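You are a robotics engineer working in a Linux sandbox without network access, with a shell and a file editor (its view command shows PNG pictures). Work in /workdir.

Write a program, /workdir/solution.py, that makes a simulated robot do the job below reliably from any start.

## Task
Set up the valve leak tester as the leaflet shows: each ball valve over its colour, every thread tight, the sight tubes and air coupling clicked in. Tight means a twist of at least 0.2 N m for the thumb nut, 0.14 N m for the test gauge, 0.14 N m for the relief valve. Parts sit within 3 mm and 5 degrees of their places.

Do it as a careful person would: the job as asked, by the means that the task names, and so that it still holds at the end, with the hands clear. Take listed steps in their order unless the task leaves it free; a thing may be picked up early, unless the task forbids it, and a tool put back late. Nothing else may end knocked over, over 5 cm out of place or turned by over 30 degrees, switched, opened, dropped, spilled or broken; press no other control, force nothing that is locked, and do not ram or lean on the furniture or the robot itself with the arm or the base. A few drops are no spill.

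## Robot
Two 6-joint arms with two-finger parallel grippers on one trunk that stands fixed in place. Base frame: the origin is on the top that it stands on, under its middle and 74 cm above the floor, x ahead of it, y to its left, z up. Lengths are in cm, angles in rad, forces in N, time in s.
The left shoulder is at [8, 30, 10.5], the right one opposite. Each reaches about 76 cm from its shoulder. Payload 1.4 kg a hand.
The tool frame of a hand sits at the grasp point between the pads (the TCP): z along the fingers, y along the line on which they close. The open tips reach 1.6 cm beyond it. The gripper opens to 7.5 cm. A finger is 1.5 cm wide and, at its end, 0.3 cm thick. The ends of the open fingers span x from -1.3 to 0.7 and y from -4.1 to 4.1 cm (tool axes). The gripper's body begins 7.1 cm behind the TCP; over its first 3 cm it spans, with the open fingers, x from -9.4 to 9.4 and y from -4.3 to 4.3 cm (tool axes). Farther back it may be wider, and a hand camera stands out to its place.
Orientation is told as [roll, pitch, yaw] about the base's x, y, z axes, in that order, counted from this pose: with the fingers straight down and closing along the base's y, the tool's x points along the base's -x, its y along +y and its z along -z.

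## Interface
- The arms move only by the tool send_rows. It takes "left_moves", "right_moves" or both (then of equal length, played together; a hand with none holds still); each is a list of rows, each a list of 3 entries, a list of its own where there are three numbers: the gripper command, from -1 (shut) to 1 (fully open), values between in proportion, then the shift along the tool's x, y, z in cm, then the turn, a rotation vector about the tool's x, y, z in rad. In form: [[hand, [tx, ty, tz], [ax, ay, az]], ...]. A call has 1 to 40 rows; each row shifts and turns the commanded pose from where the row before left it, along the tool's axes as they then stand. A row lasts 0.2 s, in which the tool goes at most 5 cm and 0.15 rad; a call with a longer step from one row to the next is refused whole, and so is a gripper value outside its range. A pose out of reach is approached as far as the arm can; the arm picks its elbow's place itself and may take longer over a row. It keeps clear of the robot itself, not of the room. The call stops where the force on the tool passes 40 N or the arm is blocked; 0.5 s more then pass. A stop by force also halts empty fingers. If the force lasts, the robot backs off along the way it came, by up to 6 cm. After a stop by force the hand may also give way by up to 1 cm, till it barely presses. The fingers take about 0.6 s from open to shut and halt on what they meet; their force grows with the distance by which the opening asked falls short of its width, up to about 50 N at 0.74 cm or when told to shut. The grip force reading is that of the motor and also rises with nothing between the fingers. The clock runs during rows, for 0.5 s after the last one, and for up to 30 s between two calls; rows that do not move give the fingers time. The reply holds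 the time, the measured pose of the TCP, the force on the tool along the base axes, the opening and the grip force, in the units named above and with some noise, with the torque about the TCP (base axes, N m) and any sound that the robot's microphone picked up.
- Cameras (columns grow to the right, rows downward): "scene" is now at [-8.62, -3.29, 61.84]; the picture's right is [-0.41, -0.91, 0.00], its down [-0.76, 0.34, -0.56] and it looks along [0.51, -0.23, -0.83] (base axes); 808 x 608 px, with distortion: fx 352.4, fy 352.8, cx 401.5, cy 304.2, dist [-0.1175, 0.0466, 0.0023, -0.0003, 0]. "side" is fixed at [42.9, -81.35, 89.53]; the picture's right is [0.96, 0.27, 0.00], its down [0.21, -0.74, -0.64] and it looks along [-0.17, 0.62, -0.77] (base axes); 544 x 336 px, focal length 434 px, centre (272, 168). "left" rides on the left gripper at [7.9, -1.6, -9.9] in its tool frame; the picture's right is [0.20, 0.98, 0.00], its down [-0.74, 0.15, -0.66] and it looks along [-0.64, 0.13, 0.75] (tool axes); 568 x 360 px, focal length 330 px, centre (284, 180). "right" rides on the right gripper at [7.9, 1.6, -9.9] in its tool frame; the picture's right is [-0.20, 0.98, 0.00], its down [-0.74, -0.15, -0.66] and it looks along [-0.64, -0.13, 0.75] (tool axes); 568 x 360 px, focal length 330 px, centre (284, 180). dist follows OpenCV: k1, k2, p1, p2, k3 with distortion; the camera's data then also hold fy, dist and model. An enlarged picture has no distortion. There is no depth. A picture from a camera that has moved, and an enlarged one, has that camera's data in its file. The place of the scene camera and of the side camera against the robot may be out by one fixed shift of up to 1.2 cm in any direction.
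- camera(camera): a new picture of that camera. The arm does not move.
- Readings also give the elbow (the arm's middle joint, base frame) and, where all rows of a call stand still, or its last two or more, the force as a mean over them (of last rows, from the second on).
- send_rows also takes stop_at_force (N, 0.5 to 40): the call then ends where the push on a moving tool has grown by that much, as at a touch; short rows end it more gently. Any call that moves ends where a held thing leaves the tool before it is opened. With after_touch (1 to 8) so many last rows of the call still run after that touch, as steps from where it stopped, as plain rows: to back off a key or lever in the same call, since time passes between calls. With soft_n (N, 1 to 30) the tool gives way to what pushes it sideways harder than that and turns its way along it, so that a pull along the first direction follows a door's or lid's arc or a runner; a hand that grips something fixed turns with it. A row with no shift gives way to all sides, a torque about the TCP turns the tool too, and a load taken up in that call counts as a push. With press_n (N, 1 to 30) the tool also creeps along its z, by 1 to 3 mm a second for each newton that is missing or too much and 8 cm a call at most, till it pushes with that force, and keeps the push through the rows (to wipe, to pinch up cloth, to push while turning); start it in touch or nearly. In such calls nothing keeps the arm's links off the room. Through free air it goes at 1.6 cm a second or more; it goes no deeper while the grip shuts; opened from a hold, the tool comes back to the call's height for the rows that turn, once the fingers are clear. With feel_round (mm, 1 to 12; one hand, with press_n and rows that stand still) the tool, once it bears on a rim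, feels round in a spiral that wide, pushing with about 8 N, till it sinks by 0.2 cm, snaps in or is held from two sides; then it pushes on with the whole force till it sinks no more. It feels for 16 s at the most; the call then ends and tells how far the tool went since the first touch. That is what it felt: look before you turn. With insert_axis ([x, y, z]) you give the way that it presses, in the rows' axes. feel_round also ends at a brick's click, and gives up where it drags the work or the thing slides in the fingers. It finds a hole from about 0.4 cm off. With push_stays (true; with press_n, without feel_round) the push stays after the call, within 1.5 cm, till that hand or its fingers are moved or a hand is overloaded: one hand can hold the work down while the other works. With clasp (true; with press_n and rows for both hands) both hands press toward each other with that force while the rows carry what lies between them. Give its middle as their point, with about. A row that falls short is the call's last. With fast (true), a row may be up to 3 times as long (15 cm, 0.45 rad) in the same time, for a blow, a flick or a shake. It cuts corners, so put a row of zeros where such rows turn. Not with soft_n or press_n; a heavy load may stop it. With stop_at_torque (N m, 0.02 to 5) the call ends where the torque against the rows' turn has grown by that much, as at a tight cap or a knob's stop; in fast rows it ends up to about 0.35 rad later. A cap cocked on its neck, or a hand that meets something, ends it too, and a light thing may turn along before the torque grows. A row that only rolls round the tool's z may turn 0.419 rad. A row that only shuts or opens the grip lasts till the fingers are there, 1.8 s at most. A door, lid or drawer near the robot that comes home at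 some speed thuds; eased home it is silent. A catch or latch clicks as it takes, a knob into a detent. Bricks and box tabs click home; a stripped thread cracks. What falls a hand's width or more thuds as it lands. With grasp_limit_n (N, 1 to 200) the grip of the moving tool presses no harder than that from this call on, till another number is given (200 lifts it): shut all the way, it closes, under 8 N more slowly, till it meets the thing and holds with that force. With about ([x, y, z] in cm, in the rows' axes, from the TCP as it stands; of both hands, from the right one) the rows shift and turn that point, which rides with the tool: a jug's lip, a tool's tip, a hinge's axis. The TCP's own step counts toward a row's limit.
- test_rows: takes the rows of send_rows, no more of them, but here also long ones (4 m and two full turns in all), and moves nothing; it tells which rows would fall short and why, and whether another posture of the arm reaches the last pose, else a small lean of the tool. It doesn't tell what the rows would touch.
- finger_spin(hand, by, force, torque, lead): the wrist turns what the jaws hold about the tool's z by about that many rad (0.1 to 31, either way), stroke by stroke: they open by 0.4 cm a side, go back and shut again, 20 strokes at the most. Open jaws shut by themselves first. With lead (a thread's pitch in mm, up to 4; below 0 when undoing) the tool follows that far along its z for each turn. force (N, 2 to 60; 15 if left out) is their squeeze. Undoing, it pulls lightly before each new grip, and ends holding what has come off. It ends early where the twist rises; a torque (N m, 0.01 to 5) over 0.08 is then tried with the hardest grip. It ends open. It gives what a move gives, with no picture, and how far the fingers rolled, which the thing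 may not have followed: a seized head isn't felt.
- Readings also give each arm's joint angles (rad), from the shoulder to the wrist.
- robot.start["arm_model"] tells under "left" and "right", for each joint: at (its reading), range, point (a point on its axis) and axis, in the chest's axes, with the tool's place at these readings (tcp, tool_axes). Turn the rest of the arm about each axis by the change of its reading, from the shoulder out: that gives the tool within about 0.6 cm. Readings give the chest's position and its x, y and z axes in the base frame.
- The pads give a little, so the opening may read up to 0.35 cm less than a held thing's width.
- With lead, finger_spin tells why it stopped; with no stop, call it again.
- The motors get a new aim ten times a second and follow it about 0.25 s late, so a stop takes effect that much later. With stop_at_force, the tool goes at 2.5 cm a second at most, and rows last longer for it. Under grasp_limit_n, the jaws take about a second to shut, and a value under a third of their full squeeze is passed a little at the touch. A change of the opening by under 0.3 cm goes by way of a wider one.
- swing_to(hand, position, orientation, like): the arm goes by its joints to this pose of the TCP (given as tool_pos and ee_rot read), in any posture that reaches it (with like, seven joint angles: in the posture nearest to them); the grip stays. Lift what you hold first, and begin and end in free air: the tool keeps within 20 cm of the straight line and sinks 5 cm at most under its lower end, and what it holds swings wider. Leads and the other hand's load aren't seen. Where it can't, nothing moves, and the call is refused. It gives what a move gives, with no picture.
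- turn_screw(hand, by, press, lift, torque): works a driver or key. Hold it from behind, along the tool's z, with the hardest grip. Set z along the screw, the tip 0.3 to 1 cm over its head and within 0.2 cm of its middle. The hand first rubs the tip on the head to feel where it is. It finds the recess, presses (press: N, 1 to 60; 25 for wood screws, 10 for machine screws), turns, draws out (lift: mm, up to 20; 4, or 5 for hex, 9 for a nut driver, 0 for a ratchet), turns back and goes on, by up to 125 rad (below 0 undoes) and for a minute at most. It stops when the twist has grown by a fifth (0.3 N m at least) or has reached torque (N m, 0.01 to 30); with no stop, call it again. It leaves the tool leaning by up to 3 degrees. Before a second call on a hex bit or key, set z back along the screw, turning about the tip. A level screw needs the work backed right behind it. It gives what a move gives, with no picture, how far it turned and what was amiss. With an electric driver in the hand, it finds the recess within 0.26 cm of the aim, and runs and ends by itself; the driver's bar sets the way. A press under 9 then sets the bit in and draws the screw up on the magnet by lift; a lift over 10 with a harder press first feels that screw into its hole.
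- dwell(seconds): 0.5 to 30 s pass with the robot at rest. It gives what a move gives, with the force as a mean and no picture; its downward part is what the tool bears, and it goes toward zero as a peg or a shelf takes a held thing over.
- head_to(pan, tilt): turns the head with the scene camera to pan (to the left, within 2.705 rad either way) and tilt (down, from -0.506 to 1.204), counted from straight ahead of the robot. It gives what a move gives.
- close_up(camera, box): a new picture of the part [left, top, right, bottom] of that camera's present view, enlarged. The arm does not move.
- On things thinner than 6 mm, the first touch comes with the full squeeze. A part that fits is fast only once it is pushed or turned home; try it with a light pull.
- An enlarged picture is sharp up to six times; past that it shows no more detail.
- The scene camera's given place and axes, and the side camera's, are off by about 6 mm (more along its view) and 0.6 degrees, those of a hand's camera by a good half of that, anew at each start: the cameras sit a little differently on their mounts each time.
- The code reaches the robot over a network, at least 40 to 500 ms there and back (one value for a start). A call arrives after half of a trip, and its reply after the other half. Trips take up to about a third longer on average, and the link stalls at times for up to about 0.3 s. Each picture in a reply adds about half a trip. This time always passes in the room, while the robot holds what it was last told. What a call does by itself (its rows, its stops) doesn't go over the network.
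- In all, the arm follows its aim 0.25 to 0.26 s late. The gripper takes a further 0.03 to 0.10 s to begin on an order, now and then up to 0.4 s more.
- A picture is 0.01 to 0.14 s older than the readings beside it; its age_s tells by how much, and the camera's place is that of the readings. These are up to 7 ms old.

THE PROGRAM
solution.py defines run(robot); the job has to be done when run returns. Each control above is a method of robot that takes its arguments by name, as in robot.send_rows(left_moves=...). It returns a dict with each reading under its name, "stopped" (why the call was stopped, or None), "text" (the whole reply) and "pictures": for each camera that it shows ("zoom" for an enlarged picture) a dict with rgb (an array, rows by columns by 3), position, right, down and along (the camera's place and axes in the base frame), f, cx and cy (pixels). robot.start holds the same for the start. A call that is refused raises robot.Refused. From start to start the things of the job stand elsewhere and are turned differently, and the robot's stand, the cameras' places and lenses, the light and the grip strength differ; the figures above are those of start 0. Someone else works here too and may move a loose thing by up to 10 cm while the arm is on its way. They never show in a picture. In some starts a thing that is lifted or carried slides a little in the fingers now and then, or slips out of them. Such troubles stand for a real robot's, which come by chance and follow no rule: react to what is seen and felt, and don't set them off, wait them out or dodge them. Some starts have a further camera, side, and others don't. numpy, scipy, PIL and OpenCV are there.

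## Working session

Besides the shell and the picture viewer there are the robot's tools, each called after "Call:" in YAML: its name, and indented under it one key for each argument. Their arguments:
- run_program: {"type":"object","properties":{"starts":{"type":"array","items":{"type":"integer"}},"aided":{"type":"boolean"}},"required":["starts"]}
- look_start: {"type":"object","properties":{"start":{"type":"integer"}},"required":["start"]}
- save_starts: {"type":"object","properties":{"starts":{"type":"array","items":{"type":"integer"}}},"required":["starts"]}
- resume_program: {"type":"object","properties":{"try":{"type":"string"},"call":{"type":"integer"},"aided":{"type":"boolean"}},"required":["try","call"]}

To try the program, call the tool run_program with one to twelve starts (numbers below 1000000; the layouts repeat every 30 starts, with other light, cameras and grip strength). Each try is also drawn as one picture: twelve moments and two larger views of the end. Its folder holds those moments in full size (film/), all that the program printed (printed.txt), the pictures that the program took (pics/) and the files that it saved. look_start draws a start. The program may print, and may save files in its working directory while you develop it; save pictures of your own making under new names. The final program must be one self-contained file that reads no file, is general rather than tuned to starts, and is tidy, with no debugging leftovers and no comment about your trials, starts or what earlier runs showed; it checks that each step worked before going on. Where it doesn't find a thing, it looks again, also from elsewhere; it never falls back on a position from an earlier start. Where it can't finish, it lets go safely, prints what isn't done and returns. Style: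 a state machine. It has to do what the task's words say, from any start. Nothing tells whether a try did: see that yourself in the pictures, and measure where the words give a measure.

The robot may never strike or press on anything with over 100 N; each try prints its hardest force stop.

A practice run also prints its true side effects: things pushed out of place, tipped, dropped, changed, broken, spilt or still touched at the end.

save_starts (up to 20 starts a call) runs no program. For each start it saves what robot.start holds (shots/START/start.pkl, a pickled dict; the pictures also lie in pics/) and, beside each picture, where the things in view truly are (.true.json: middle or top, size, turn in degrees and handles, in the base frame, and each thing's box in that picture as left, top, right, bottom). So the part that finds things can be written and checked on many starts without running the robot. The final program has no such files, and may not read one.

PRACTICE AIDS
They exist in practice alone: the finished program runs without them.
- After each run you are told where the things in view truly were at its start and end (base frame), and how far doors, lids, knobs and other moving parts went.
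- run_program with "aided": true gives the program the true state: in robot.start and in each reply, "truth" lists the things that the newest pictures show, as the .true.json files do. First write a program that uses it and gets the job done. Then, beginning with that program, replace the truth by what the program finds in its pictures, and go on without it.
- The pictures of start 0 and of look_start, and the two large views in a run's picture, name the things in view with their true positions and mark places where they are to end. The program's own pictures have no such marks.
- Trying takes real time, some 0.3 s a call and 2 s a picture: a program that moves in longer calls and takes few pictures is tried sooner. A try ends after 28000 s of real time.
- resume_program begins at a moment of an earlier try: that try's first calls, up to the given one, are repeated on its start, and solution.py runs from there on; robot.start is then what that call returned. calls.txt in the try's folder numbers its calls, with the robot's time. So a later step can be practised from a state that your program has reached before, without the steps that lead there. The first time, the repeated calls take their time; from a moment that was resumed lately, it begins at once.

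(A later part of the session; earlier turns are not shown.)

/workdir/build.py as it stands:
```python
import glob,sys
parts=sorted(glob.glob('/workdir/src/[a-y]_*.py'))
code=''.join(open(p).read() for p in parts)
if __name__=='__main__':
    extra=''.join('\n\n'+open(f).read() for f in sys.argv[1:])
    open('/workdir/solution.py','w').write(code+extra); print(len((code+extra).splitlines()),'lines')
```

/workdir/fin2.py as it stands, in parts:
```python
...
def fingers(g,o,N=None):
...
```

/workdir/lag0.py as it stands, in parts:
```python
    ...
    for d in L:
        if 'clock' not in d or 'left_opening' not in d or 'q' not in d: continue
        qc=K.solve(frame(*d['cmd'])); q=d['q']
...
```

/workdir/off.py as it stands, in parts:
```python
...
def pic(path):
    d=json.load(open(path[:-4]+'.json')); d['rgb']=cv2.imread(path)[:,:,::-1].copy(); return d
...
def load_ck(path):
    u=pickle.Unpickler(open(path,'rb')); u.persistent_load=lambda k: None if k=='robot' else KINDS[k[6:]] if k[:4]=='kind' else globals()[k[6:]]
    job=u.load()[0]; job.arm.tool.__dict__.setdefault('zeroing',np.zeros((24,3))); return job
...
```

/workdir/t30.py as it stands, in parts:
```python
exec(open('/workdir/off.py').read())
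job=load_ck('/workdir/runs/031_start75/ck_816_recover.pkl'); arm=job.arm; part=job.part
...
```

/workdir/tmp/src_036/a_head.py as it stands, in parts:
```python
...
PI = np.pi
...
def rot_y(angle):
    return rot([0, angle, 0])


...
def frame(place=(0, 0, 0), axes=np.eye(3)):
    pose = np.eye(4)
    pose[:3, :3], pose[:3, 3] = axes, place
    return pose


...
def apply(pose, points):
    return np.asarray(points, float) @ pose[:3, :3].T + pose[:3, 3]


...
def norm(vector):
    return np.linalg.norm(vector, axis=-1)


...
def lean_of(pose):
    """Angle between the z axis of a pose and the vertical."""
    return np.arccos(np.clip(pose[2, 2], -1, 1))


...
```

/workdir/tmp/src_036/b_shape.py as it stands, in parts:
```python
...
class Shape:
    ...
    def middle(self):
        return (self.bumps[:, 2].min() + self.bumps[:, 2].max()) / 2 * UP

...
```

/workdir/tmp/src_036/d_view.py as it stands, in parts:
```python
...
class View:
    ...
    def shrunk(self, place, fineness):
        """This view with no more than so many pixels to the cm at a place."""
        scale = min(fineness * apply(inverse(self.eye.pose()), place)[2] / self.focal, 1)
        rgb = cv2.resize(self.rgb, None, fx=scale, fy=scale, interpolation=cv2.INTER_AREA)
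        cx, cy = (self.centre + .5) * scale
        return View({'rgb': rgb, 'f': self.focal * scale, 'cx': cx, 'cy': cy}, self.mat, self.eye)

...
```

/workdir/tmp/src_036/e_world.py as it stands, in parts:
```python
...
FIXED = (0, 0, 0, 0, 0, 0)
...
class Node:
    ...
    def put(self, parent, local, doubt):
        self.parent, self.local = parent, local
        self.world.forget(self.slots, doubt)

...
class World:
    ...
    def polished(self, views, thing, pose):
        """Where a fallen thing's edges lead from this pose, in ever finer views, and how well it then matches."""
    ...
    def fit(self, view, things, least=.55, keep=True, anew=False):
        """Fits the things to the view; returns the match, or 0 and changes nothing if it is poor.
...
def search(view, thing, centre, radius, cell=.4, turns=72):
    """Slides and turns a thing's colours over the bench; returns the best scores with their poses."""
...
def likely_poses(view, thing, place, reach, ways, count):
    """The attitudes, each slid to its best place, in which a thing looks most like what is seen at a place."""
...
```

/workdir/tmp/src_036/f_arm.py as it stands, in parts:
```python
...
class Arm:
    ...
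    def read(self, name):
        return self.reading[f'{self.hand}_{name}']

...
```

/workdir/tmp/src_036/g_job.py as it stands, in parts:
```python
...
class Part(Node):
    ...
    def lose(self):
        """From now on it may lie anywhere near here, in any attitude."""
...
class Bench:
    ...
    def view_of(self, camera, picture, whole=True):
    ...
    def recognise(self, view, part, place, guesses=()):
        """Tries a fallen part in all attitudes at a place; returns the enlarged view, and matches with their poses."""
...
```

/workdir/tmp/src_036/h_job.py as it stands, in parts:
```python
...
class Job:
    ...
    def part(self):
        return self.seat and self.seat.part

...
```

```bash
cd /workdir; cat full.py dev.py drop2.py exp6.py; ls runs/036_start92 | head -80
```

```text
_run=Job.run
def _wrap(name):
    f=getattr(Job,name)
    def g(self):
        note('STATE',name,self.seat.label if self.steps and self.seat else '')
        if name in('recover','look_for','give_up') or name=='place' and self.seat.label in('clamp plate','thumb nut 1','gauge','air coupling') and not self.setbacks:
            import traceback; name=='place' or note(STATE.get('why','')); save(self,name)
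            if name!='place':
                note('TRUTH',[(t['name'],t['centre'],t['yaw'],t['tilt']) for t in STATE['truth']])
        try: return f(self)
        except Exception as e:
            import traceback; note('SETBACK',repr(e),[f'{x.name}:{x.lineno}' for x in traceback.extract_tb(e.__traceback__)[1:]]); raise
    g.__name__=name; setattr(Job,name,g)
for _n in 'survey calibrate find_the_rest read_colours place pick_up carry align insert click click_again let_go run_down tighten look_for recover verify search study lay_down park inspect give_up'.split(): _wrap(_n)
_sh=Job.seated_height
def _seated(self,*a):
    h=_sh(self,*a); note('SEATED',h,self.part.local[:3,3],lean_of(self.part.local)); return h
Job.seated_height=_seated
_bt=Job.bring_to
def _bring(self,h,free=False):
    _bt(self,h,free); note('OFF',h,self.part.place()-self.seat_pose()[:3,3],'lean',lean_of(self.part.pose()),'held',self.part.local[:3,3])
Job.bring_to=_bring
def _resume(job,first):
    real=Job.step; used=[]
    def once(s):
        if used: return real.fget(s)
        used.append(1); return first
    Job.step=property(once); job.run()
_rec=Bench.recognise
def _recognise(self,view,part,place,guesses=()):
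    t0=time.process_time(); close,found=_rec(self,view,part,place,guesses); top=sorted(found,key=lambda p:-p[0])[:4]
    note('RECOGNISE',part.name,np.round(place,1),[(round(float(m),2),round(float(np.degrees(lean_of(p)))),np.round(apply(p,part.shape.middle()),1).tolist()) for m,p in top],f'{time.process_time()-t0:.0f}s')
    if top:
        part.put(None,top[0][1],FIXED); o=close.rgb[:,:,::-1].copy()
        for p in self.world.sights(close,[part])[0].edge_pixels()[0]: cv2.circle(o,tuple(np.round(p*16).astype(int)),12,(0,255,255),-1,cv2.LINE_AA,4)
        cv2.imwrite(f'r{STATE["calls"]:04d}.jpg',o); part.put(None,frame(AWAY),FIXED)
    return close,found
Bench.recognise=_recognise
_bw=Planner.best_way
def _best_way(self,part,seat):
    t0=time.process_time(); g,st,rest=_bw(self,part,seat)
    if part.fallen:
        tool=st@g.pose; note('WAY lean',np.degrees(lean_of(part.pose())),'at',np.round(part.middle(),1),'grip',np.degrees(np.arctan2(g.pose[0,2],-g.pose[2,2])),g.width,'tool tilt',np.degrees(np.arctan2(-tool[2,0],-tool[2,2])),'cost',self.awkwardness(tool,g.opening,Room(self.bench,part)),'rest',rest is not None and (np.round(rest[:3,3],1),np.degrees(lean_of(rest))),f'{time.process_time()-t0:.0f}s')
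    return g,st,rest
Planner.best_way=_best_way
@guarded
def run(robot):
    if RESUME: job=restore(robot,RESUME[0]); job.steps=[(getattr(job,s.__name__),t) for s,t in job.steps]; getattr(job,RESUME[1]); _resume(job,getattr(job,RESUME[1])); return
    job=STATE['job']=Job(robot); job.run()
RESUME=None
# ---- development wrapper: logging, overlays, checkpoints
import pickle, os, sys, time, json
np.set_printoptions(suppress=True,linewidth=220,precision=3)
LOG=open('log.txt','a'); STATE={'n':0,'job':None,'calls':0,'truth':[]}
def note(*a):
    j=STATE['job']; LOG.write(f"[{STATE['calls']} {j.arm.reading['clock'] if j and j.arm else 0:.0f}] "+' '.join(f'{x:.3f}' if isinstance(x,(float,np.floating)) else str(x) for x in a)+'\n'); LOG.flush()
class Spy:
    def __init__(s,r): s._r=r; s.start=r.start; s.Refused=r.Refused; STATE['truth']=r.start.get('truth',[])
    def __getattr__(s,k):
        f=getattr(s._r,k)
        def g(**a):
            r=f(**a); STATE['calls']+=1
            if r.get('truth'): STATE['truth']=r['truth']
            if k not in('camera','close_up'):
                h=STATE['job'].arm.hand; rows=a.get(h+'_moves',[])
                extra=[l for l in r['text'].split('\n') if l and 'joints allow' not in l and not any(l.startswith(p) for p in ('clock','left_','right_','chest','head'))]
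                note(' ',k,len(rows) or '',{x:(np.round(y,2).tolist() if isinstance(y,list) else y) for x,y in a.items() if x not in('left_moves','right_moves','hand','position','orientation')} or '','t',r.get('clock'),'F',r.get(h+'_contact_force'),'M',r.get(h+'_moment'),'o',r.get(h+'_opening'),r.get(h+'_gripper_force'),*extra)
            return r
        return g
_fit=World.fit
def fit(self,view,things,least=.55,keep=True,anew=False):
    before=[apply(inverse(view.eye.pose()),t.place()) for t in things[:1]]; t0=time.process_time()
    q=_fit(self,view,things,least,keep,anew); r=self.rate(view,things)
    if not q and keep and r[2]>=25 and STATE.get('dumps',0)<25 and STATE['job'] is not None:
        STATE['dumps']=STATE.get('dumps',0)+1; _P(open(f'fail_{view.no:03d}_{things[0].name[:5]}.pkl','wb')).dump((STATE['job'],view.picture,view.eye,view.mat,things))
    d=view.eye.pose()[:3,:3]@(apply(inverse(view.eye.pose()),things[0].place())-before[0])
    (things[0].name=='finger' and q>.7) or note('fit',getattr(view,'no',''),things[0].name,len(things),round(q,2),'rate',np.round(r,2),'moved',np.round(d,2),f'{time.process_time()-t0:.1f}s')
    if not hasattr(view,'over'): view.over=cv2.resize(view.rgb[:,:,::-1],None,fx=2,fy=2,interpolation=cv2.INTER_CUBIC)
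    if keep:
        for s in self.sights(view,things):
            for p in s.edge_pixels()[0]: cv2.circle(view.over,tuple(np.round(((p+.5)*2-.5)*16).astype(int)),12,(0,255,255) if q else (0,0,255),-1,cv2.LINE_AA,4)
        cv2.imwrite(f'v{view.no:03d}.jpg',view.over)
    return q
World.fit=fit
_view=View.__init__
def vinit(self,*a): _view(self,*a); self.picture=a[0]; self.no=STATE['n']; STATE['n']+=1
View.__init__=vinit
_send=Arm.send
def send(self,*a,**o):
    goal=self.planned; q0=self.kinematics.from_reading(self.read('joint angles')); want=self.joints; l0=getattr(self,'l0',q0*0); l1=self.lag; ok=_send(self,*a,**o); self.l0=self.lag; open('lag.txt','a').write(json.dumps([x.tolist() for x in (q0,want,self.joints,l0,l1,self.lag)])+'\n'); note('   miss',np.round(self.miss(goal),2),'deg',np.round(np.degrees(turn_of(self.pose()[:3,:3]@goal[:3,:3].T)),1),'lag',(self.lag*1000).round().astype(int),'at',np.round(self.pose()[:3,3],1)); return ok
Arm.send=send
def vs_truth(job):
    names={'valve':'ball valve','plate':'clamp plate','nut':'thumb nut','gauge':'test gauge','relief valve':'relief valve','tube':'sight tube'}; o=[]
    for n in job.world.nodes:
        c=[np.array([*t['centre'][:2],t['foot_top_z'][1]]) for t in STATE['truth'] if t['name']==names.get(n.name)]
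        if c:
            p=apply(n.pose(),[0,0,KINDS[n.name].top]); d=min((p-x for x in c),key=norm)
            if norm(d)<2.5: o.append(f'{n.name[:5]}{np.round(d,1).tolist()}')
    note('vs truth',*o)
class _P(pickle.Pickler):
    def persistent_id(s,o):
        if isinstance(o,Spy): return 'robot'
        if isinstance(o,Kind): return 'kind  '+[k for k,v in KINDS.items() if v is o][0]
        if isinstance(o,type) and globals().get(o.__name__) is o and o.__module__==__name__: return 'class '+o.__name__
def save(job,tag):
    _P(open(f"ck_{STATE['calls']}_{tag}.pkl",'wb')).dump((job,STATE['n'],STATE['calls'])); note('checkpoint',tag)
def restore(robot,path):
    u=pickle.Unpickler(open(path,'rb')); u.persistent_load=lambda k: robot if k=='robot' else KINDS[k[6:]] if k[:4]=='kind' else globals()[k[6:]]
    job,STATE['n'],STATE['calls']=u.load(); STATE['job']=job; job.arm.tool.__dict__.setdefault('zeroing',np.zeros((24,3))); return job
_search=search
def search(view,thing,*a):
    t0=time.process_time(); f=_search(view,thing,*a); note('search',view.no,thing.name,[(round(float(q),2),p[:2,3].round(1).tolist()) for q,p in f if q>.4],f'{time.process_time()-t0:.1f}s'); return f
def true_of(name,p):
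    c=[t for t in STATE['truth'] if t['name']==name]
    return min(c,key=lambda t:norm(np.array(t['centre'])-p)) if c else None
def guarded(f):
    def run(robot):
        import traceback
        try: f(Spy(robot))
        except Exception as e: note(traceback.format_exc()); print('ERR',repr(e))
    return run
def look_at(job,tag,size=10):
    v=job.bench.look(); z=job.bench.look_closer(v,job.part.place(),size); cv2.imwrite(f'z_{tag}.png',z.rgb[:,:,::-1])
# experiment: open the fingers in mid-carry, so that the recovery has to run
def pick_drops(robot):
    s=robot.start; rng=np.random.default_rng(int(s['pictures']['scene']['rgb'][::20,::20].sum()))
    first=rng.choice(['valve','valve','valve','air coupling','air coupling','clamp plate','thumb nut 1','thumb nut 2','gauge','relief valve'])
    return [f'ball valve {rng.integers(1,7)}' if first=='valve' else str(first),f'sight tube {rng.integers(1,7)}']
_carry=Job.carry
def carry(self):
    todo=STATE.setdefault('drops',pick_drops(self.robot) if not RESUME else [])
    if self.seat.label in todo:
        todo.remove(self.seat.label); real=self.robot.send_rows; arm=self.arm; rng=np.random.default_rng(STATE['calls']); key=arm.hand+'_moves'
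        def once(**a):
            del self.robot.send_rows
            rows=a[key]; n=int(rng.integers(3,len(rows)+1)); rows=[list(r) for r in rows[:n]]
            for r in rows[-2:]: r[0]=2*(self.grip.width+1.5)/7.5-1
            real(**{key:rows}); note('FORCED DROP',self.seat.label,n,len(a[key])); print('FORCED DROP',self.seat.label); r=dict(real(**{key:[[-1,[0,0,0],[0,0,0]]]})); r['stopped']='dropped'; return r
        self.robot.send_rows=once
    return _carry(self)
carry.__name__='carry'; Job.carry=carry
_recover=Job.recover
def recover(self):
    if STATE['calls']>1200: self.setbacks=99; print('CAPPED'); return self.step
    return _recover(self)
recover.__name__='recover'; Job.recover=recover
RESUME=('/workdir/runs/031_start75/ck_816_recover.pkl','trial')
def trial(self):
    arm,part=self.arm,self.part
    part.local=part.local@self.stance
    arm.plan_line(part.pose()@self.grip.pose,.5); arm.go(); arm.settle(part.pose()@self.grip.pose,.15)
    part.put(arm.tool,inverse(arm.pose())@part.pose(),FIXED); self.catches=[]
    return self.click_again
Job.trial=trial
calls.txt
ck_162_place.pkl
ck_188_place.pkl
ck_271_recover.pkl
ck_306_recover.pkl
ck_355_recover.pkl
ck_366_recover.pkl
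ck_36_recover.pkl
ck_377_recover.pkl
ck_388_recover.pkl
ck_399_recover.pkl
ck_410_recover.pkl
ck_421_recover.pkl
ck_432_recover.pkl
ck_443_recover.pkl
ck_454_recover.pkl
ck_465_recover.pkl
ck_476_give_up.pkl
fail_072_manif.pkl
fail_129_manif.pkl
fail_129_nut.pkl
fail_130_manif.pkl
fail_130_nut.pkl
film
film.png
lag.txt
log.txt
pics
printed.txt
r0043.jpg
r0046.jpg
r0049.jpg
r0278.jpg
r0281.jpg
r0284.jpg
r0287.jpg
r0319.jpg
r0322.jpg
r0325.jpg
r0328.jpg
r0331.jpg
r0334.jpg
solution.py
v002.jpg
v003.jpg
v004.jpg
v005.jpg
v007.jpg
v008.jpg
v009.jpg
v010.jpg
v011.jpg
v012.jpg
v014.jpg
v016.jpg
v017.jpg
v018.jpg
v019.jpg
v024.jpg
v029.jpg
v034.jpg
v035.jpg
v036.jpg
v037.jpg
v038.jpg
v039.jpg
v040.jpg
v041.jpg
v042.jpg
v043.jpg
v044.jpg
v045.jpg
v046.jpg
v047.jpg
v048.jpg
v049.jpg
v050.jpg
v051.jpg
v052.jpg
v053.jpg
```

```bash
cd /workdir; cat mont.py; cd runs/036_start92; python3 ../../mont.py /workdir/tmp/m.png r0281.jpg r0287.jpg v123.jpg v125.jpg v127.jpg v128.jpg v165.jpg v168.jpg v169.jpg 2>&1 | tail -2; cat printed.txt | tail -30
```

```text
import cv2, numpy as np, sys
def mont(files, out, cols=3, w=None, labels=None):
    ims=[cv2.imread(f) if isinstance(f,str) else f for f in files]
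    if w: ims=[cv2.resize(i,(w,int(i.shape[0]*w/i.shape[1])),interpolation=cv2.INTER_AREA if w<i.shape[1] else cv2.INTER_CUBIC) for i in ims]
    H=max(i.shape[0] for i in ims); W=max(i.shape[1] for i in ims)
    rows=(len(ims)+cols-1)//cols
    o=np.zeros((rows*H,cols*W,3),np.uint8)
    for k,i in enumerate(ims):
        i=i.copy()
        if i.ndim==2: i=cv2.cvtColor(i,cv2.COLOR_GRAY2BGR)
        l=labels[k] if labels else (files[k][-22:] if isinstance(files[k],str) else str(k))
        cv2.putText(i,str(l),(3,14),0,0.45,(0,255,255),1)
        o[k//cols*H:k//cols*H+i.shape[0],k%cols*W:k%cols*W+i.shape[1]]=i
    cv2.imwrite(out,o)
if __name__=='__main__':
    mont(sys.argv[4:],sys.argv[1],int(sys.argv[2]),int(sys.argv[3]))
                                  ~~~^^^^^^^^^^^^^
ValueError: invalid literal for int() with base 10: 'r0281.jpg'
Setback: the nut is not seen on its seat.
Setback: the nut is not seen on its seat.
Setback: the nut is not seen on its seat.
Setback: the nut is not seen on its seat.
Setback: the nut is not seen on its seat.
Setback: the nut is not seen on its seat.
Setback: the nut is not seen on its seat.
Setback: the nut is not seen on its seat.
Setback: the nut is not seen on its seat.
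Setback: the nut is not seen on its seat.
Setback: the nut is not seen on its seat.
Setback: the nut is not seen on its seat.
Not done: run down thumb nut 2
Not done: tighten thumb nut 2
Not done: tighten thumb nut 1
Not done: place gauge
Not done: run down gauge
Not done: tighten gauge
Not done: place relief valve
Not done: run down relief valve
Not done: tighten relief valve
Not done: place air coupling
Not done: place sight tube 1
Not done: place sight tube 2
Not done: place sight tube 3
Not done: place sight tube 4
Not done: place sight tube 5
Not done: place sight tube 6
Not done: park 
Not done: inspect 
```

```bash
cd /workdir/runs/036_start92; python3 ../../mont.py /workdir/tmp/m.png 3 620 r0281.jpg r0287.jpg v123.jpg v125.jpg v127.jpg v128.jpg v165.jpg v168.jpg v169.jpg; grep TRUTH log.txt | sed -n '2,5p' | python3 -c "
import sys,re
for l in sys.stdin:
    print(l[:12], re.findall(r\"\('thumb nut'[^)]*\)\",l))
"
```

```text
[271 562] TR ["('thumb nut', [37.8, 51.5, 0.8], -43.0, 180)", "('thumb nut', [25.7, 47.8, 5.1], 40.0, 0)"]
[306 631] TR ["('thumb nut', [16.4, 22.2, 0.8], -73.0, 180)", "('thumb nut', [25.7, 47.8, 5.1], 40.0, 0)"]
[355 735] TR ["('thumb nut', [25.5, 20.6, 6.1], -145.0, 146)", "('thumb nut', [25.7, 47.8, 5.1], 40.0, 0)"]
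[366 760] TR ["('thumb nut', [25.5, 20.6, 6.1], -145.0, 146)", "('thumb nut', [25.7, 47.8, 5.1], 40.0, 0)"]
```

View /workdir/tmp/m.png

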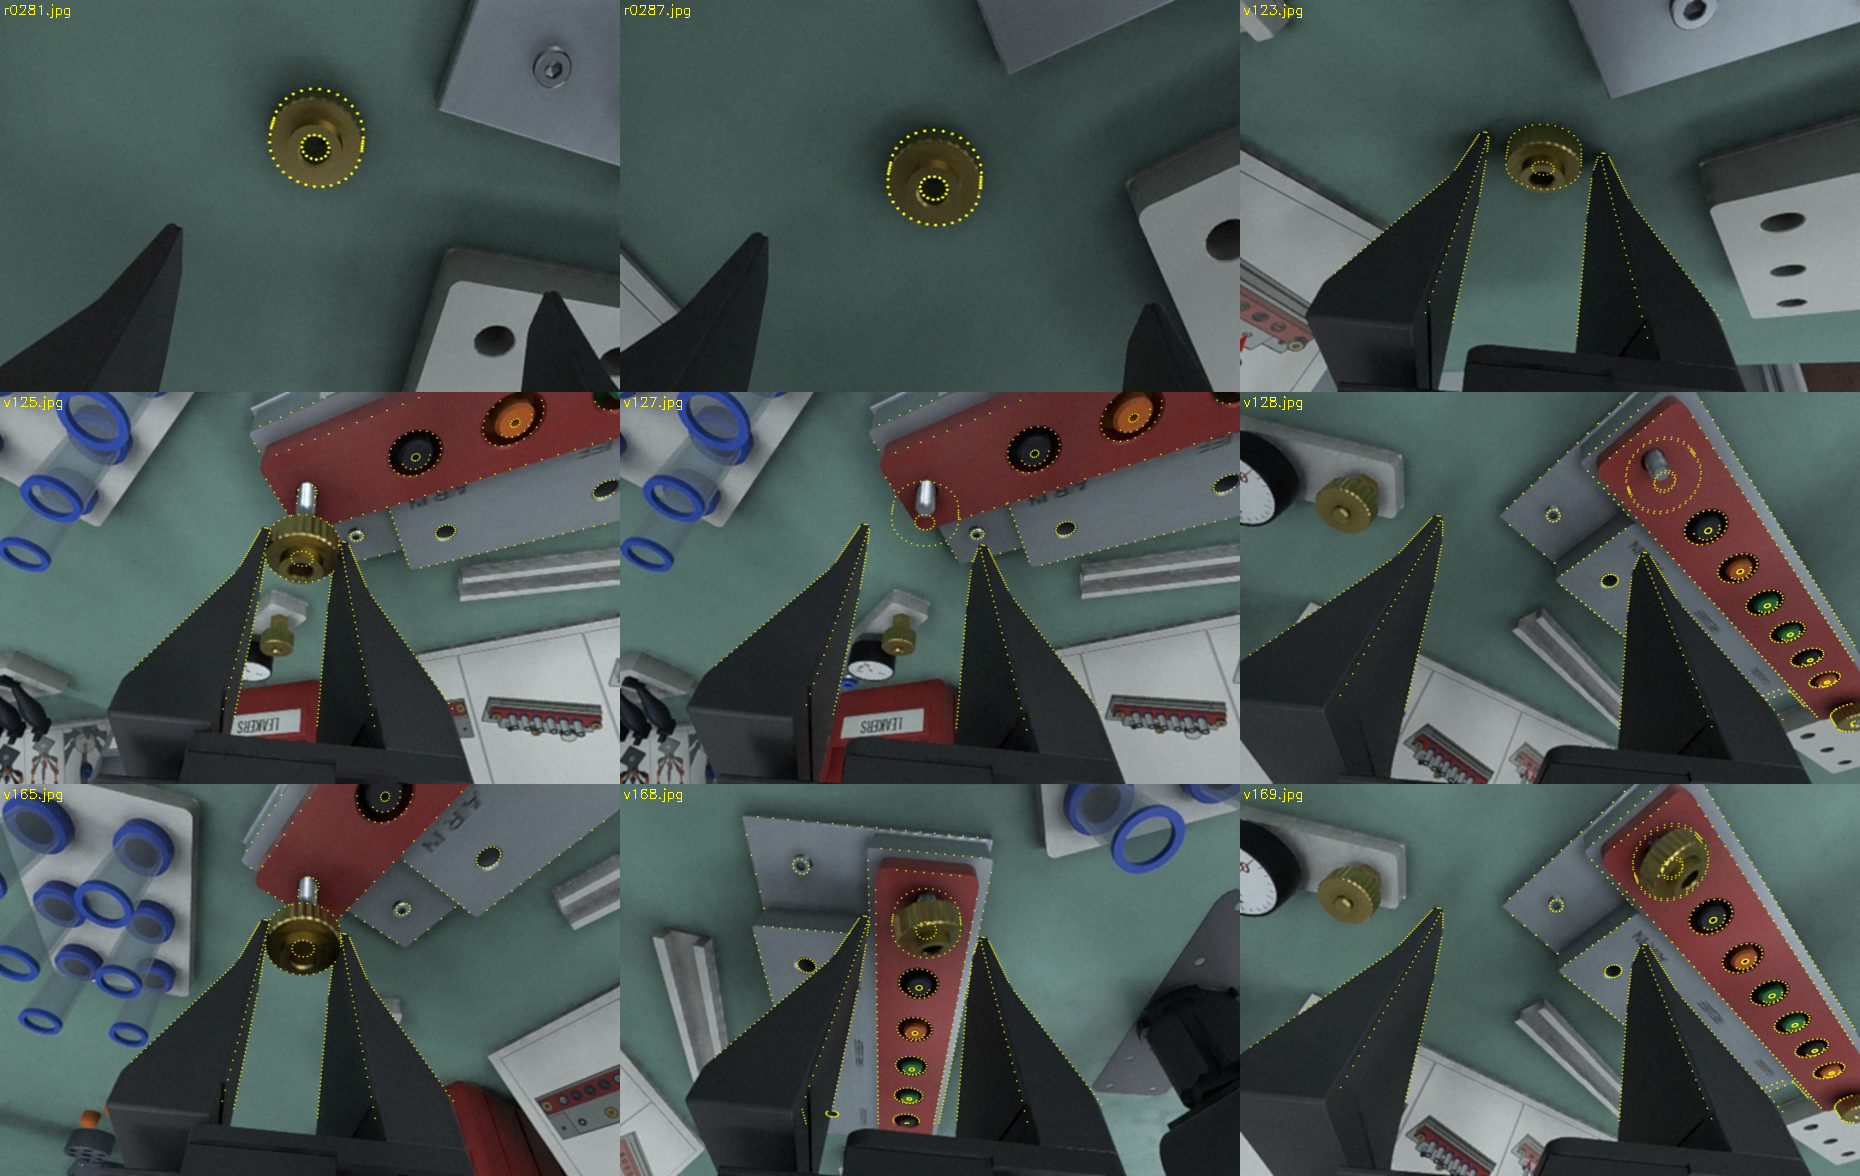

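```bash
cd /workdir; cat src/e_world.py | sed -n 150,375p; grep -n "def nut_shape" -A14 src/c_models.py
```

```text
    def edge_pixels(self):
        pose = self.thing.pose()
        pixels = self.view.project(apply(pose, self.edges[:, :3]))
        ahead = self.view.project(apply(pose, self.edges[:, :3] + .01 * self.edges[:, 3:6]))
        return pixels, unit(ahead - pixels)[:, ::-1] * [-1, 1]

    def spot_pixels(self):
        return self.view.project(apply(self.thing.pose(), self.spots[:, :3])), self.spots[:, 6].astype(int)

    def slopes(self, local_points, normals):
        """How far the pixels of these points go along the normals for a step of each unknown."""
        points, camera = apply(self.thing.pose(), local_points), self.view.eye.pose()
        seen = apply(inverse(camera), points)
        directions = np.c_[np.broadcast_to(normals, (len(seen), 2)), -(normals * seen[:, :2]).sum(1) / seen[:, 2]]
        directions = directions * self.view.focal / seen[:, 2:] @ camera[:3, :3].T
        slopes = np.zeros((len(points), len(self.thing.world.step)))
        self.thing.add_slopes(slopes, points, directions)
        self.view.eye.add_slopes(slopes, points, -directions)
        return slopes

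    def edge_match(self):
        return self.view.nearest_edges(*self.edge_pixels(), 1.2)[1] if len(self.edges) else np.zeros(0)

    def colour_match(self):
        return self.view.colour_at(*self.spot_pixels())


class World:
    """All estimated poses with their joint covariance."""

    def __init__(self):
        self.nodes, self.covariance, self.step = [], np.zeros((0, 0)), np.zeros(0)
        self.random = np.random.default_rng(0)

    def new_slots(self, count):
        self.covariance, self.step = np.pad(self.covariance, (0, count)), np.pad(self.step, (0, count))
        return np.arange(len(self.step) - count, len(self.step))

    def forget(self, slots, doubt):
        self.covariance[slots], self.covariance[:, slots] = 0, 0
        self.covariance[slots, slots] = np.square(doubt)

    def screens(self, eye):
        """All that may hide something from a camera; the forearm is behind the hand's camera."""
        return [(node.shape, inverse(node.pose())) for node in self.nodes
                if node.shape and not (eye.parent and node.name == 'forearm')]

    def sights(self, view, things):
        screens = self.screens(view.eye)
        return [Sight(view, thing, screens) for thing in things if thing.shape]

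    def rate(self, view, things):
        """How well edges and colours match as things stand, and how many edge points show."""
        sights = self.sights(view, things)
        edges = np.concatenate([sight.edge_match() for sight in sights])
        colours = np.concatenate([sight.colour_match() for sight in sights])
        return edges.mean() if len(edges) else 0., colours.mean() if len(colours) > 2 else 1., len(edges)

    def solve(self, slopes, offsets, weights):
        """The most likely step for these offsets; returns the covariance that goes with it."""
        used = np.flatnonzero(np.abs(slopes).max(0) > 1e-6)
        part, spread = slopes[:, used], self.covariance[:, used]
        information = part.T @ (part * weights[:, None])
        gain = spread @ np.linalg.inv(np.eye(len(used)) + information @ spread[used])
        self.step = gain @ (part.T @ (weights * (offsets + part @ self.step[used])))
        covariance = self.covariance - gain @ information @ spread.T
        return (covariance + covariance.T) / 2

    def guesses(self, view, sights):
        """Steps that bring the things near their match, from a search as wide as the doubt."""
        edges = [sight.edge_pixels() for sight in sights]
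        spots = [sight.spot_pixels() for sight in sights]
        pixels, normals = (np.concatenate(parts) for parts in zip(*edges))
        spot_pixels, colours = (np.concatenate(parts) for parts in zip(*spots))
        slopes = np.array([np.vstack([sight.slopes(getattr(sight, kind)[:, :3], axis)
                                      for kind in ('edges', 'spots') for sight in sights]) for axis in np.eye(2)])
        values, vectors = np.linalg.eigh(self.covariance)
        samples = (vectors * np.sqrt(values.clip(0))) @ self.random.normal(size=(len(values), 40))
        moves = (slopes @ samples).T
        warps = moves - moves.mean(1, keepdims=True)
        reach = int(np.clip(3 * moves.mean(1).std(0).max() + 5, 6, 90))
        count = int(np.clip(2 * warps.var(), 1, 40))
        warps[0] = 0
        found = []
        for warp in warps[:count]:
            shift, score = view.best_shift(pixels + warp[:len(pixels)], normals, spot_pixels + warp[len(pixels):],
                                           colours, reach)
            found.append((score, (warp + shift).T.ravel()))
        steps = []
        for _, offsets in sorted(found, key=lambda pair: -pair[0])[:1 + count // 10]:
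            self.step = np.zeros_like(self.step)
            self.solve(slopes.reshape(len(offsets), -1), offsets, np.full(len(offsets), 5 / len(offsets)))
            steps.append(self.step)
        return steps

    def refine(self, view, things):
        covariance = self.covariance
        for spreads in ((3, 2.2, 1.6), (1.3, 1.1, 1.)):
            sights = [sight for sight in self.sights(view, things) if len(sight.edges)]
            for spread in spreads if sights else ():
                edges = [sight.edge_pixels() for sight in sights]
                slopes = np.vstack([sight.slopes(sight.edges[:, :3], edge[1]) for sight, edge in zip(sights, edges)])
                offsets, weights = view.nearest_edges(*(np.concatenate(parts) for parts in zip(*edges)), spread)
                covariance = self.solve(slopes, offsets, weights / spread ** 2 / (1 + len(weights) / 150))
        return covariance

    def polished(self, views, thing, pose):
        """Where a fallen thing's edges lead from this pose, in ever finer views, and how well it then matches."""
        thing.put(None, pose, FALLEN)
        for view in views:
            self.refine(view, [thing])
        edges, colours, count = self.rate(views[-1], [thing])
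        seen = inverse(views[-1].eye.pose()) @ thing.pose()
        self.step = np.zeros_like(self.step)
        return (count >= 25) * edges * min(.55 + .6 * colours, 1), views[-1].eye.pose() @ seen

    def accept(self, covariance):
        self.covariance = covariance
        for node in self.nodes:
            node.commit()
        self.step = np.zeros_like(self.step)

    def fit(self, view, things, least=.55, keep=True, anew=False):
        """Fits the things to the view; returns the match, or 0 and changes nothing if it is poor.

        With anew, the first thing's former place was only a guess from this view, and counts for nothing.
        """
        sights = self.sights(view, things)
        if sum(len(sight.edges) for sight in sights) < 25:
            return 0.
        best = (0., None, None)
        for step in self.guesses(view, sights):
            self.step = step
            covariance = self.refine(view, things)
            edges, colours, count = self.rate(view, things)
            if count >= 25 and colours > .5 and edges > max(least, best[0]):
                best = (edges, self.step, covariance)
        if best[0] and keep:
            _, self.step, covariance = best
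            if anew:
                things[0].loosen((20, 20, 0, 0, 0, 0))
                covariance = self.refine(view, things)
            self.accept(covariance)
        self.step = np.zeros_like(self.step)
        return best[0]


def search(view, thing, centre, radius, cell=.4, turns=72):
    """Slides and turns a thing's colours over the bench; returns the best scores with their poses."""
    pose, members = thing.pose(), thing.family()
    groups = []
    for member in members:
        spots = member.shape.spots[member.shape.spots[:, 5] > .5]
        points = apply(inverse(pose) @ member.pose(), spots[:, :3]) + pose[2, 3] * UP
        groups.append((int(spots[0, 6]), points, 1 if member is thing else 1.5 / (len(members) - 1)))
    low, high = groups[0][1].min(0) - 2.2, groups[0][1].max(0) + 2.2
    rim = [(x, y, (low[2] + high[2]) / 4) for i, x in enumerate(np.linspace(low[0], high[0], 8))
           for j, y in enumerate(np.linspace(low[1], high[1], 4)) if i in (0, 7) or j in (0, 3)]
    groups.append((MAT, np.array(rim), 1))
    inner = int(radius / cell)
    border = int(max(norm(group[1][:, :2]).max() for group in groups) / cell) + 2
    ticks = np.arange(-inner - border, inner + border + 1) * cell
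    grid = np.dstack(np.meshgrid(ticks + centre[0], ticks + centre[1], indexing='ij'))
    layers = {}

    def layer(colour, height):
        if (colour, height) not in layers:
            pixels = view.project(np.dstack([grid, np.full(grid.shape[:2], height)])).astype(np.float32)
            flat = cv2.remap(view.colours[colour], pixels[..., 0], pixels[..., 1], cv2.INTER_LINEAR)
            layers[colour, height] = cv2.GaussianBlur(flat, (0, 0), .6)
        return layers[colour, height]

    size = 2 * inner + 1
    scores, yaws = np.zeros((size, size), np.float32), np.zeros((size, size))
    for yaw in np.arange(turns) * 2 * PI / turns:
        score = np.ones_like(scores)
        for colour, points, weight in groups:
            total = np.zeros_like(scores)
            for x, y, z in points @ rot_z(yaw).T:
                row, column = border + round(x / cell), border + round(y / cell)
                total += layer(colour, round(z * 2) / 2)[row:row + size, column:column + size]
            score *= (total / len(points)) ** weight
        yaws[score > scores] = yaw
        scores = np.maximum(scores, score)
    found = []
    for _ in range(4):
        row, column = np.unravel_index(scores.argmax(), scores.shape)
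        found.append((scores[row, column] ** (1 / sum(group[2] for group in groups)),
                      frame([*grid[row + border, column + border], pose[2, 3]], rot_z(yaws[row, column]))))
        cv2.circle(scores, (int(column), int(row)), int(2.6 / cell), 0, -1)
    return found


def attitudes(thing):
    """The ways in which a thing may come to lie: on either end, on its side, and propped up on something."""
    if thing.name == 'plate':
        yaws = np.arange(36) * PI / 36
        propped = product(yaws, (-.14, 0, .14), (-.5, 0, .5))
        return [], [rot_z(yaw) for yaw in yaws], [rot_z(yaw) @ rot_y(pitch) @ rot_x(roll) for yaw, pitch, roll in propped]
    flat = [rot_z(yaw) @ rot_y(lean) for yaw, lean in product(np.arange(48) * PI / 24, thing.kind.leans)]
    heights, yaws = np.linspace(-1, 1, 300), np.arange(300) * PI * (3 - np.sqrt(5))
    return [np.eye(3), rot_y(PI)], flat, [rot_z(yaw) @ rot_y(np.arccos(height)) for height, yaw in zip(heights, yaws)]


def alike(thing, pose, other):
    middle = thing.shape.middle()
    along = thing.name != 'plate' or norm(np.cross(pose[:3, 0], other[:3, 0])) < .15
    return along and norm(pose[:3, 2] - other[:3, 2]) < .3 and norm(apply(pose, middle) - apply(other, middle)) < 2.2


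def likely_poses(view, thing, place, reach, ways, count):
    """The attitudes, each slid to its best place, in which a thing looks most like what is seen at a place."""
    camera, found = view.eye.pose(), []
    for nearer, axes in product((-.3, 2.), ways):
        middle = place + nearer * unit(camera[:3, 3] - place)
        fineness = view.focal / apply(inverse(camera), middle)[2]
        thing.local = pose = frame(middle - axes @ thing.shape.middle(), axes)
        sight = Sight(view, thing, [(thing.shape, inverse(pose))])
        if sight.share > .3:
            shift, score = view.best_shift(*sight.edge_pixels(), *sight.spot_pixels(), int(reach * fineness), .7)
            found.append((score, shifted(pose, camera[:3, :2] @ shift / fineness)))
    poses = []
    for _, pose in sorted(found, key=lambda pair: -pair[0]):
        if len(poses) < count and not any(alike(thing, pose, other) for other in poses):
            poses.append(pose)
    return poses
69:def nut_shape():
70-    shape = Shape()
71-    shape.circle(.48, 0, count=20)
72-    shape.drum(.77, 0, .61, count=24, rims=(-1, -1))
73-    shape.drum(1.4, .63, 1.5, BRASS, count=32, rims=(1, None))
74-    shape.circle(1.38, 1.5, count=32, facing=-1)
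75-    shape.circle(.41, 1.5, count=16)
76-    shape.face(1.05, .6, BRASS, -UP)
77-    shape.face(.88, 1.5, BRASS, count=12)
78-    return shape
79-
80-
81-def threaded_foot():
82-    shape = Shape()
83-    shape.drum(.45, -1., 0, BRASS, count=16, rims=(1, None))
```

```bash
cd /workdir; cat > tmp/zstat.py <<'E'
import glob,re,ast,numpy as np,collections
names={'valve':'ball valve','plate':'clamp plate','nut':'thumb nut','gauge':'test gauge','relief valve':'relief valve','tube':'sight tube','coupling':'air coupling'}
out=collections.defaultdict(list)
for f in sorted(glob.glob('runs/0[23]*_start*/log.txt')):
    truth=None; state=None
    for l in open(f):
        if ' TRUTH ' in l:
            try: truth=ast.literal_eval(l.split(' TRUTH ')[1])
            except Exception: truth=None
        m=re.search(r'STATE (\w+)',l)
        if m:
            state=m[1]
            if state=='pick_up': truth=None
        m=re.search(r'RECOGNISE (.*?) \[.*?\] (\[.*\]) \d+s',l)
        if m and truth and state=='study':
            found=ast.literal_eval(m[2].replace('np.float64',''))
            if not found: continue
            c=[t for t in truth if names[m[1]].split()[-1] in t[0]]
            if not c: continue
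            t=min(c,key=lambda t:np.linalg.norm(np.subtract(t[1],found[0][2])))
            if np.linalg.norm(np.subtract(t[1],found[0][2]))>2.5: continue
            ok=[x for x in found if abs(x[1]-t[3])<15]
            out[m[1]].append((f[5:16],t[3],t[1][2],ok[0][2][2]-t[1][2] if ok else None,found[0][1],found[0][0]))
for k,v in out.items():
    d=np.array([x[3] for x in v if x[3] is not None])
    print(k,len(v),len(d),'dz',np.round(np.percentile(d,[0,5,25,50,75,95,100]),2) if len(d) else '', 'top wrong',sum(abs(x[1]-x[4])>20 for x in v))
for x in out['nut']: print(x)
E
python3 tmp/zstat.py
```

```text
valve 78 74 dz [-0.2  0.   0.1  0.2  0.4  0.5  0.5] top wrong 6
tube 131 125 dz [-0.6 -0.1  0.   0.1  0.2  0.3  4.1] top wrong 6
gauge 6 6 dz [-0.2 -0.2 -0.2 -0.2  0.1  0.2  0.2] top wrong 0
relief valve 7 7 dz [0.   0.   0.05 0.1  0.1  0.24 0.3 ] top wrong 0
plate 13 7 dz [0.4  0.43 0.5  0.5  0.55 0.67 0.7 ] top wrong 6
nut 37 27 dz [-0.7  -0.61 -0.35 -0.3  -0.15  0.    0.1 ] top wrong 11
('026_start19', 0, 0.8, -0.7000000000000001, 4, 0.81)
('026_start19', 0, 0.8, -0.7000000000000001, 3, 0.86)
('026_start21', 0, 5.1, -0.1999999999999993, 3, 0.87)
('026_start21', 0, 5.1, -0.2999999999999998, 3, 0.88)
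('026_start21', 0, 5.1, -0.1999999999999993, 2, 0.87)
('026_start28', 0, 0.8, -0.30000000000000004, 4, 0.85)
('026_start28', 0, 0.8, -0.4, 3, 0.85)
('026_start6/', 0, 0.8, -0.20000000000000007, 5, 0.69)
('026_start6/', 0, 0.8, -0.10000000000000009, 3, 0.8)
('027_start44', 0, 0.8, -0.4, 4, 0.77)
('027_start44', 0, 0.8, -0.30000000000000004, 4, 0.81)
('027_start44', 0, 0.8, -0.4, 3, 0.85)
('027_start51', 123, 1.5, -0.30000000000000004, 125, 0.75)
('027_start51', 123, 1.5, -0.19999999999999996, 125, 0.72)
('027_start51', 123, 1.5, -0.30000000000000004, 123, 0.72)
('027_start51', 123, 1.5, -0.30000000000000004, 125, 0.73)
('027_start51', 180, 0.8, None, 19, 0.71)
('027_start51', 180, 0.8, None, 12, 0.74)
('027_start51', 180, 0.8, 0.09999999999999998, 178, 0.8)
('027_start51', 180, 0.8, None, 9, 0.73)
('027_start51', 180, 0.8, None, 61, 0.74)
('036_start10', 0, 0.8, -0.4, 3, 0.78)
('036_start10', 0, 0.8, -0.4, 5, 0.78)
('036_start10', 180, 0.8, 0.0, 178, 0.8)
('036_start10', 180, 0.8, 0.0, 178, 0.74)
('036_start10', 180, 0.8, 0.0, 178, 0.79)
('036_start10', 180, 0.8, 0.0, 179, 0.75)
('036_start92', 180, 0.8, -0.30000000000000004, 8, 0.69)
('036_start92', 180, 0.8, None, 8, 0.65)
('036_start92', 180, 0.8, None, 10, 0.67)
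('036_start92', 180, 0.8, None, 8, 0.69)
('036_start92', 180, 0.8, None, 2, 0.71)
('036_start92', 180, 0.8, None, 8, 0.67)
('036_start92', 180, 0.8, 0.0, 178, 0.76)
('036_start92', 180, 0.8, None, 4, 0.72)
('036_start96', 0, 0.8, -0.20000000000000007, 4, 0.81)
('036_start96', 0, 0.8, -0.20000000000000007, 3, 0.84)
```

```bash
cd /workdir; cat off.py; ls runs/036_start92/pics | sed -n '1,400p' | grep -E "^(27[5-9]|28[0-9]|31[6-9]|32[0-9]|33[0-4])" | tr '\n' ' '; sed -n 1,122p src/b_shape.py | grep -n "def middle" -A6; sed -n 1,135p src/d_view.py
```

```text
# offline helpers: import build code + dev, load checkpoints and pictures
import build, json, cv2, numpy as np, pickle, os, sys, glob
os.chdir('/workdir/tmp')
exec(build.code); exec(open('/workdir/dev.py').read())
def pic(path):
    d=json.load(open(path[:-4]+'.json')); d['rgb']=cv2.imread(path)[:,:,::-1].copy(); return d
def load_fail(path):
    u=pickle.Unpickler(open(path,'rb')); u.persistent_load=lambda k: None if k=='robot' else KINDS[k[6:]] if k[:4]=='kind' else globals()[k[6:]]
    job,picture,eye,mat,things=u.load(); return job,View(picture,mat,eye),things
def sd_rel(job,node,eye):
    o=[]
    for d in np.eye(3):
        s=np.zeros((1,len(job.world.step))); p=node.place()[None]; node.add_slopes(s,p,d[None]); eye.add_slopes(s,p,-d[None]); o.append(np.sqrt(s@job.world.covariance@s.T)[0,0])
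    return np.array(o)
def load_ck(path):
    u=pickle.Unpickler(open(path,'rb')); u.persistent_load=lambda k: None if k=='robot' else KINDS[k[6:]] if k[:4]=='kind' else globals()[k[6:]]
    job=u.load()[0]; job.arm.tool.__dict__.setdefault('zeroing',np.zeros((24,3))); return job
import io
def loads_job(b):
    u=pickle.Unpickler(io.BytesIO(b)); u.persistent_load=lambda k: None if k=='robot' else KINDS[k[6:]] if k[:4]=='kind' else globals()[k[6:]]
    return u.load()
275_left.json 275_left.png 281_left.json 281_left.png 286_left.json 286_left.png 320_left.json 320_left.png 321_zoom.json 321_zoom.png 323_left.json 323_left.png 324_zoom.json 324_zoom.png 327_left.json 327_left.png 328_zoom.json 328_zoom.png 330_left.json 330_left.png 331_zoom.json 331_zoom.png 76:    def middle(self):
77-        return (self.bumps[:, 2].min() + self.bumps[:, 2].max()) / 2 * UP
78-
79-    def radius(self):
80-        return norm(self.bumps[:, :2]).max()
81-
82-    def edges_from(self, eye):


# ---------------------------------------------------------------- pictures

def log_colour(rgb):
    """Per pixel: red against green, blue against green, and the brightest channel, as logarithms."""
    level = np.log(rgb.astype(np.float32) + 6)
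    return np.dstack([level[..., 0] - level[..., 1], level[..., 2] - level[..., 1], level.max(2)])


def mat_colour(rgb):
    """The colour of the green bench mat, which serves as this camera's white balance."""
    colours = log_colour(cv2.blur(rgb, (5, 5)))[::3, ::3].reshape(-1, 3)
    greenness = -(colours[:, 0] + colours[:, 1]) / 2
    colours = colours[(greenness > .11) & (greenness < .32) & (colours[:, 2] > 4)]
    if len(colours) < 1500:
        return None
    centre = np.median(colours, 0)
    for _ in range(4):
        spread = norm((colours - centre)[:, :2])
        centre = np.median(colours[spread <= np.percentile(spread, 60)], 0)
    return centre


def ramp(value, zero, one):
    return np.clip((value - zero) / (one - zero), 0, 1)


class View:
    """One picture, freed of distortion, with its colour and edge maps."""

    def __init__(self, picture, mat, eye):
        rgb = picture['rgb']
        self.eye, self.mat = eye, mat
        self.focal = picture['f']
        self.centre = np.array([picture['cx'] - .5, picture['cy'] - .5])
        if picture.get('dist') is not None:
            ideal = np.array([[self.focal, 0, self.centre[0]], [0, self.focal, self.centre[1]], [0, 0, 1]])
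            lens = ideal.copy()
            lens[1, 1] = picture.get('fy', self.focal)
            rgb = cv2.undistort(rgb, lens, np.array(picture['dist'], float), None, ideal)
        self.rgb = rgb
        self.size = np.array(rgb.shape[1::-1])
        self.smooth = cv2.GaussianBlur(np.sqrt(rgb.astype(np.float32) / 255), (0, 0), .7)
        self.colours = self.classify()
        self.edge_maps = None

    @staticmethod
    def given_pose(picture):
        left, _, right = np.linalg.svd(np.array([picture['right'], picture['down'], picture['along']], float).T)
        return frame(picture['position'], left @ right)

    def shrunk(self, place, fineness):
        """This view with no more than so many pixels to the cm at a place."""
        scale = min(fineness * apply(inverse(self.eye.pose()), place)[2] / self.focal, 1)
        rgb = cv2.resize(self.rgb, None, fx=scale, fy=scale, interpolation=cv2.INTER_AREA)
        cx, cy = (self.centre + .5) * scale
        return View({'rgb': rgb, 'f': self.focal * scale, 'cx': cx, 'cy': cy}, self.mat, self.eye)

    def classify(self):
        red, blue, light = np.moveaxis(log_colour(cv2.GaussianBlur(self.rgb, (0, 0), .8)) - self.mat, 2, 0)
        red, blue = red - .2, blue - .08
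        green, tint = -(red + blue) / 2, np.hypot(red, blue)
        maps = {MAT: ramp(np.hypot(red + .2, blue + .08), .16, .08) * ramp(light, -1.2, -.9),
                GREY: ramp(green, .1, .06) * ramp(tint, .3, .2) * ramp(light, -.75, -.5),
                BLACK: ramp(light, -.6, -.85) * ramp(tint, .4, .3),
                ORANGE: ramp(red, .25, .4) * ramp(blue, -.25, -.4),
                GREEN: ramp(green, .28, .42) * ramp(red, -.25, -.4),
                BLUE: ramp(blue, .15, .35) * ramp(red, .15, 0),
                RED: ramp(red, .35, .6) * ramp(blue, -.45, -.3),
                BRASS: ramp(blue, -.18, -.33) * ramp(red, -.2, -.08) * ramp(red, .45, .3)}
        maps[ANY_VALVE] = np.max([maps[colour] for colour in VALVE_COLOURS], 0)
        return np.array([maps[colour] for colour in sorted(maps)], np.float32)

    def pixels(self, points):
        """Pixels of points that are given in the camera's frame."""
        return points[..., :2] / np.maximum(points[..., 2:], 1e-3) * self.focal + self.centre

    def project(self, points):
        return self.pixels(apply(inverse(self.eye.pose()), points))

    def contains(self, pixels, border=4):
        return ((pixels > border) & (pixels < self.size - 1 - border)).all(-1)

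    def colour_at(self, pixels, colours):
        column, row = pixels.round().astype(int).T
        return self.colours[colours, row, column]

    def nearest_edges(self, pixels, normals, spread):
        """For each pixel the offset along its normal to a nearby edge, and a weight of trust."""
        reach = int(np.ceil(2.5 * spread))
        steps = np.arange(-2 * reach - 2, 2 * reach + 3) * .5
        along = normals[:, ::-1] * [1, -1]
        profile = 0
        for aside in (-1, 0, 1):
            at = (pixels[:, None] + aside * along[:, None] + steps[:, None] * normals[:, None]).astype(np.float32)
            profile = profile + cv2.remap(self.smooth, at[..., 0], at[..., 1], cv2.INTER_LINEAR,
                                          borderMode=cv2.BORDER_REPLICATE) / 3
        slope = profile[:, 2:] - profile[:, :-2]
        strength = np.sqrt(slope.mean(2) ** 2 + 4 * slope.var(2))
        before, here, after = strength[:, :-2], strength[:, 1:-1], strength[:, 2:]
        peak = (here >= before) & (here > after)
        offsets = steps[2:-2] + .25 * peak * (before - after) / np.minimum(before - 2 * here + after, -1e-9)
        weights = peak * here ** 2 / (here ** 2 + .015 ** 2) * np.exp(-.5 * (offsets / spread) ** 2)
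        best = np.arange(len(pixels)), weights.argmax(1)
        return offsets[best], weights[best]

    def edge_map(self, direction):
        """How strongly each pixel lies on an edge whose normal has one of eight directions."""
        if self.edge_maps is None:
            dx, dy = (cv2.Sobel(self.smooth, cv2.CV_32F, *order) / 8 for order in ((1, 0), (0, 1)))
            xx, xy, yy = (dx * dx).mean(2), (dx * dy).mean(2), (dy * dy).mean(2)
            self.edge_maps = []
            for angle in np.arange(8) * PI / 8:
                cos, sin = float(np.cos(angle)), float(np.sin(angle))
                across = (cos * cos * xx + 2 * cos * sin * xy + sin * sin * yy).clip(0)
                edge = (np.sqrt(across) - np.sqrt((xx + yy - across).clip(0))).clip(0)
                self.edge_maps.append(cv2.GaussianBlur(edge / (edge + .01), (0, 0), 1.3))
        return self.edge_maps[direction]

    def best_shift(self, pixels, normals, spots, colours, reach, colour_weight=.4):
        """The shift in the picture at which the given edges and coloured spots match best."""
        def summed(layers, indices, places):
            total = np.zeros((2 * reach + 1,) * 2, np.float32)
            inside = self.contains(places, 0)
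            for index in np.unique(indices[inside]):
                layer = np.pad(layers(index), reach)
                for x, y in places[inside & (indices == index)].round().astype(int):
                    total += layer[y:y + 2 * reach + 1, x:x + 2 * reach + 1]
            return total / max(len(places), 1)
        directions = np.round(np.arctan2(normals[:, 1], normals[:, 0]) / PI * 8).astype(int) % 8
        score = summed(self.edge_map, directions, pixels)
        score += colour_weight * summed(self.colours.__getitem__, colours, spots)
        row, column = np.unravel_index(score.argmax(), score.shape)
        return np.array([column - reach, row - reach]), score.max()
```

```bash
cd /workdir; cat > t32.py <<'E'
exec(open('/workdir/off.py').read())
R='/workdir/runs/036_start92/'
for a,b in ((320,321),(323,324),(327,328),(330,331)):
    job=load_ck(R+'ck_306_recover.pkl'); STATE['job']=job; bench=job.bench; part=job.part; part.lose()
    pa=pic(R+f'pics/{a}_left.png'); pz=pic(R+f'pics/{b}_zoom.png')
    job.arm.reading['left_opening']=7.5
    for side,f in job.arm.fingers.items(): f.put(job.arm.tool,frame([0,side*3.75,0]),FIXED)
    view=bench.view_of('left',pa); print(bench.fit(view,bench.manifold))
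    close=bench.view_of('left',pz,whole=False)
    bench.look_closer=lambda *a: close
    for z in (.1,.8):
        place=np.array([16.4,22.3,z])
        _,found=bench.recognise(view,part,place)
        print(a,z,[(round(float(m),2),round(float(np.degrees(lean_of(p)))),np.round(apply(p,part.shape.middle()),1).tolist()) for m,p in sorted(found,key=lambda p:-p[0])[:3]])
    views=[close.shrunk(place,f) for f in (9,17,30)]
    for ax,nm in ((np.eye(3),'up'),(rot_y(PI),'inv')):
        o=[]
        for z in (-.3,.3,.8,1.3,2):
            place=np.array([16.4,22.3,z+.3])
            p=likely_poses(views[0],part,place,2,[ax],1)[0]
            m,p=job.world.polished(views,part,p); o.append((round(float(m),2),round(float(np.degrees(lean_of(p)))),round(float(apply(p,part.shape.middle())[2]),1)))
        print('   ',nm,o)
E
python3 t32.py
```

```text
0.8057049574070004
320 0.1 []
320 0.8 []Traceback (most recent call last):
  File "/workdir/t32.py", line 20, in <module>
    p=likely_poses(views[0],part,place,2,[ax],1)[0]
      ~~~~~~~~~~~~~~~~~~~~~~~~~~~~~~~~~~~~~~~~~~^^^
IndexError: list index out of range
```

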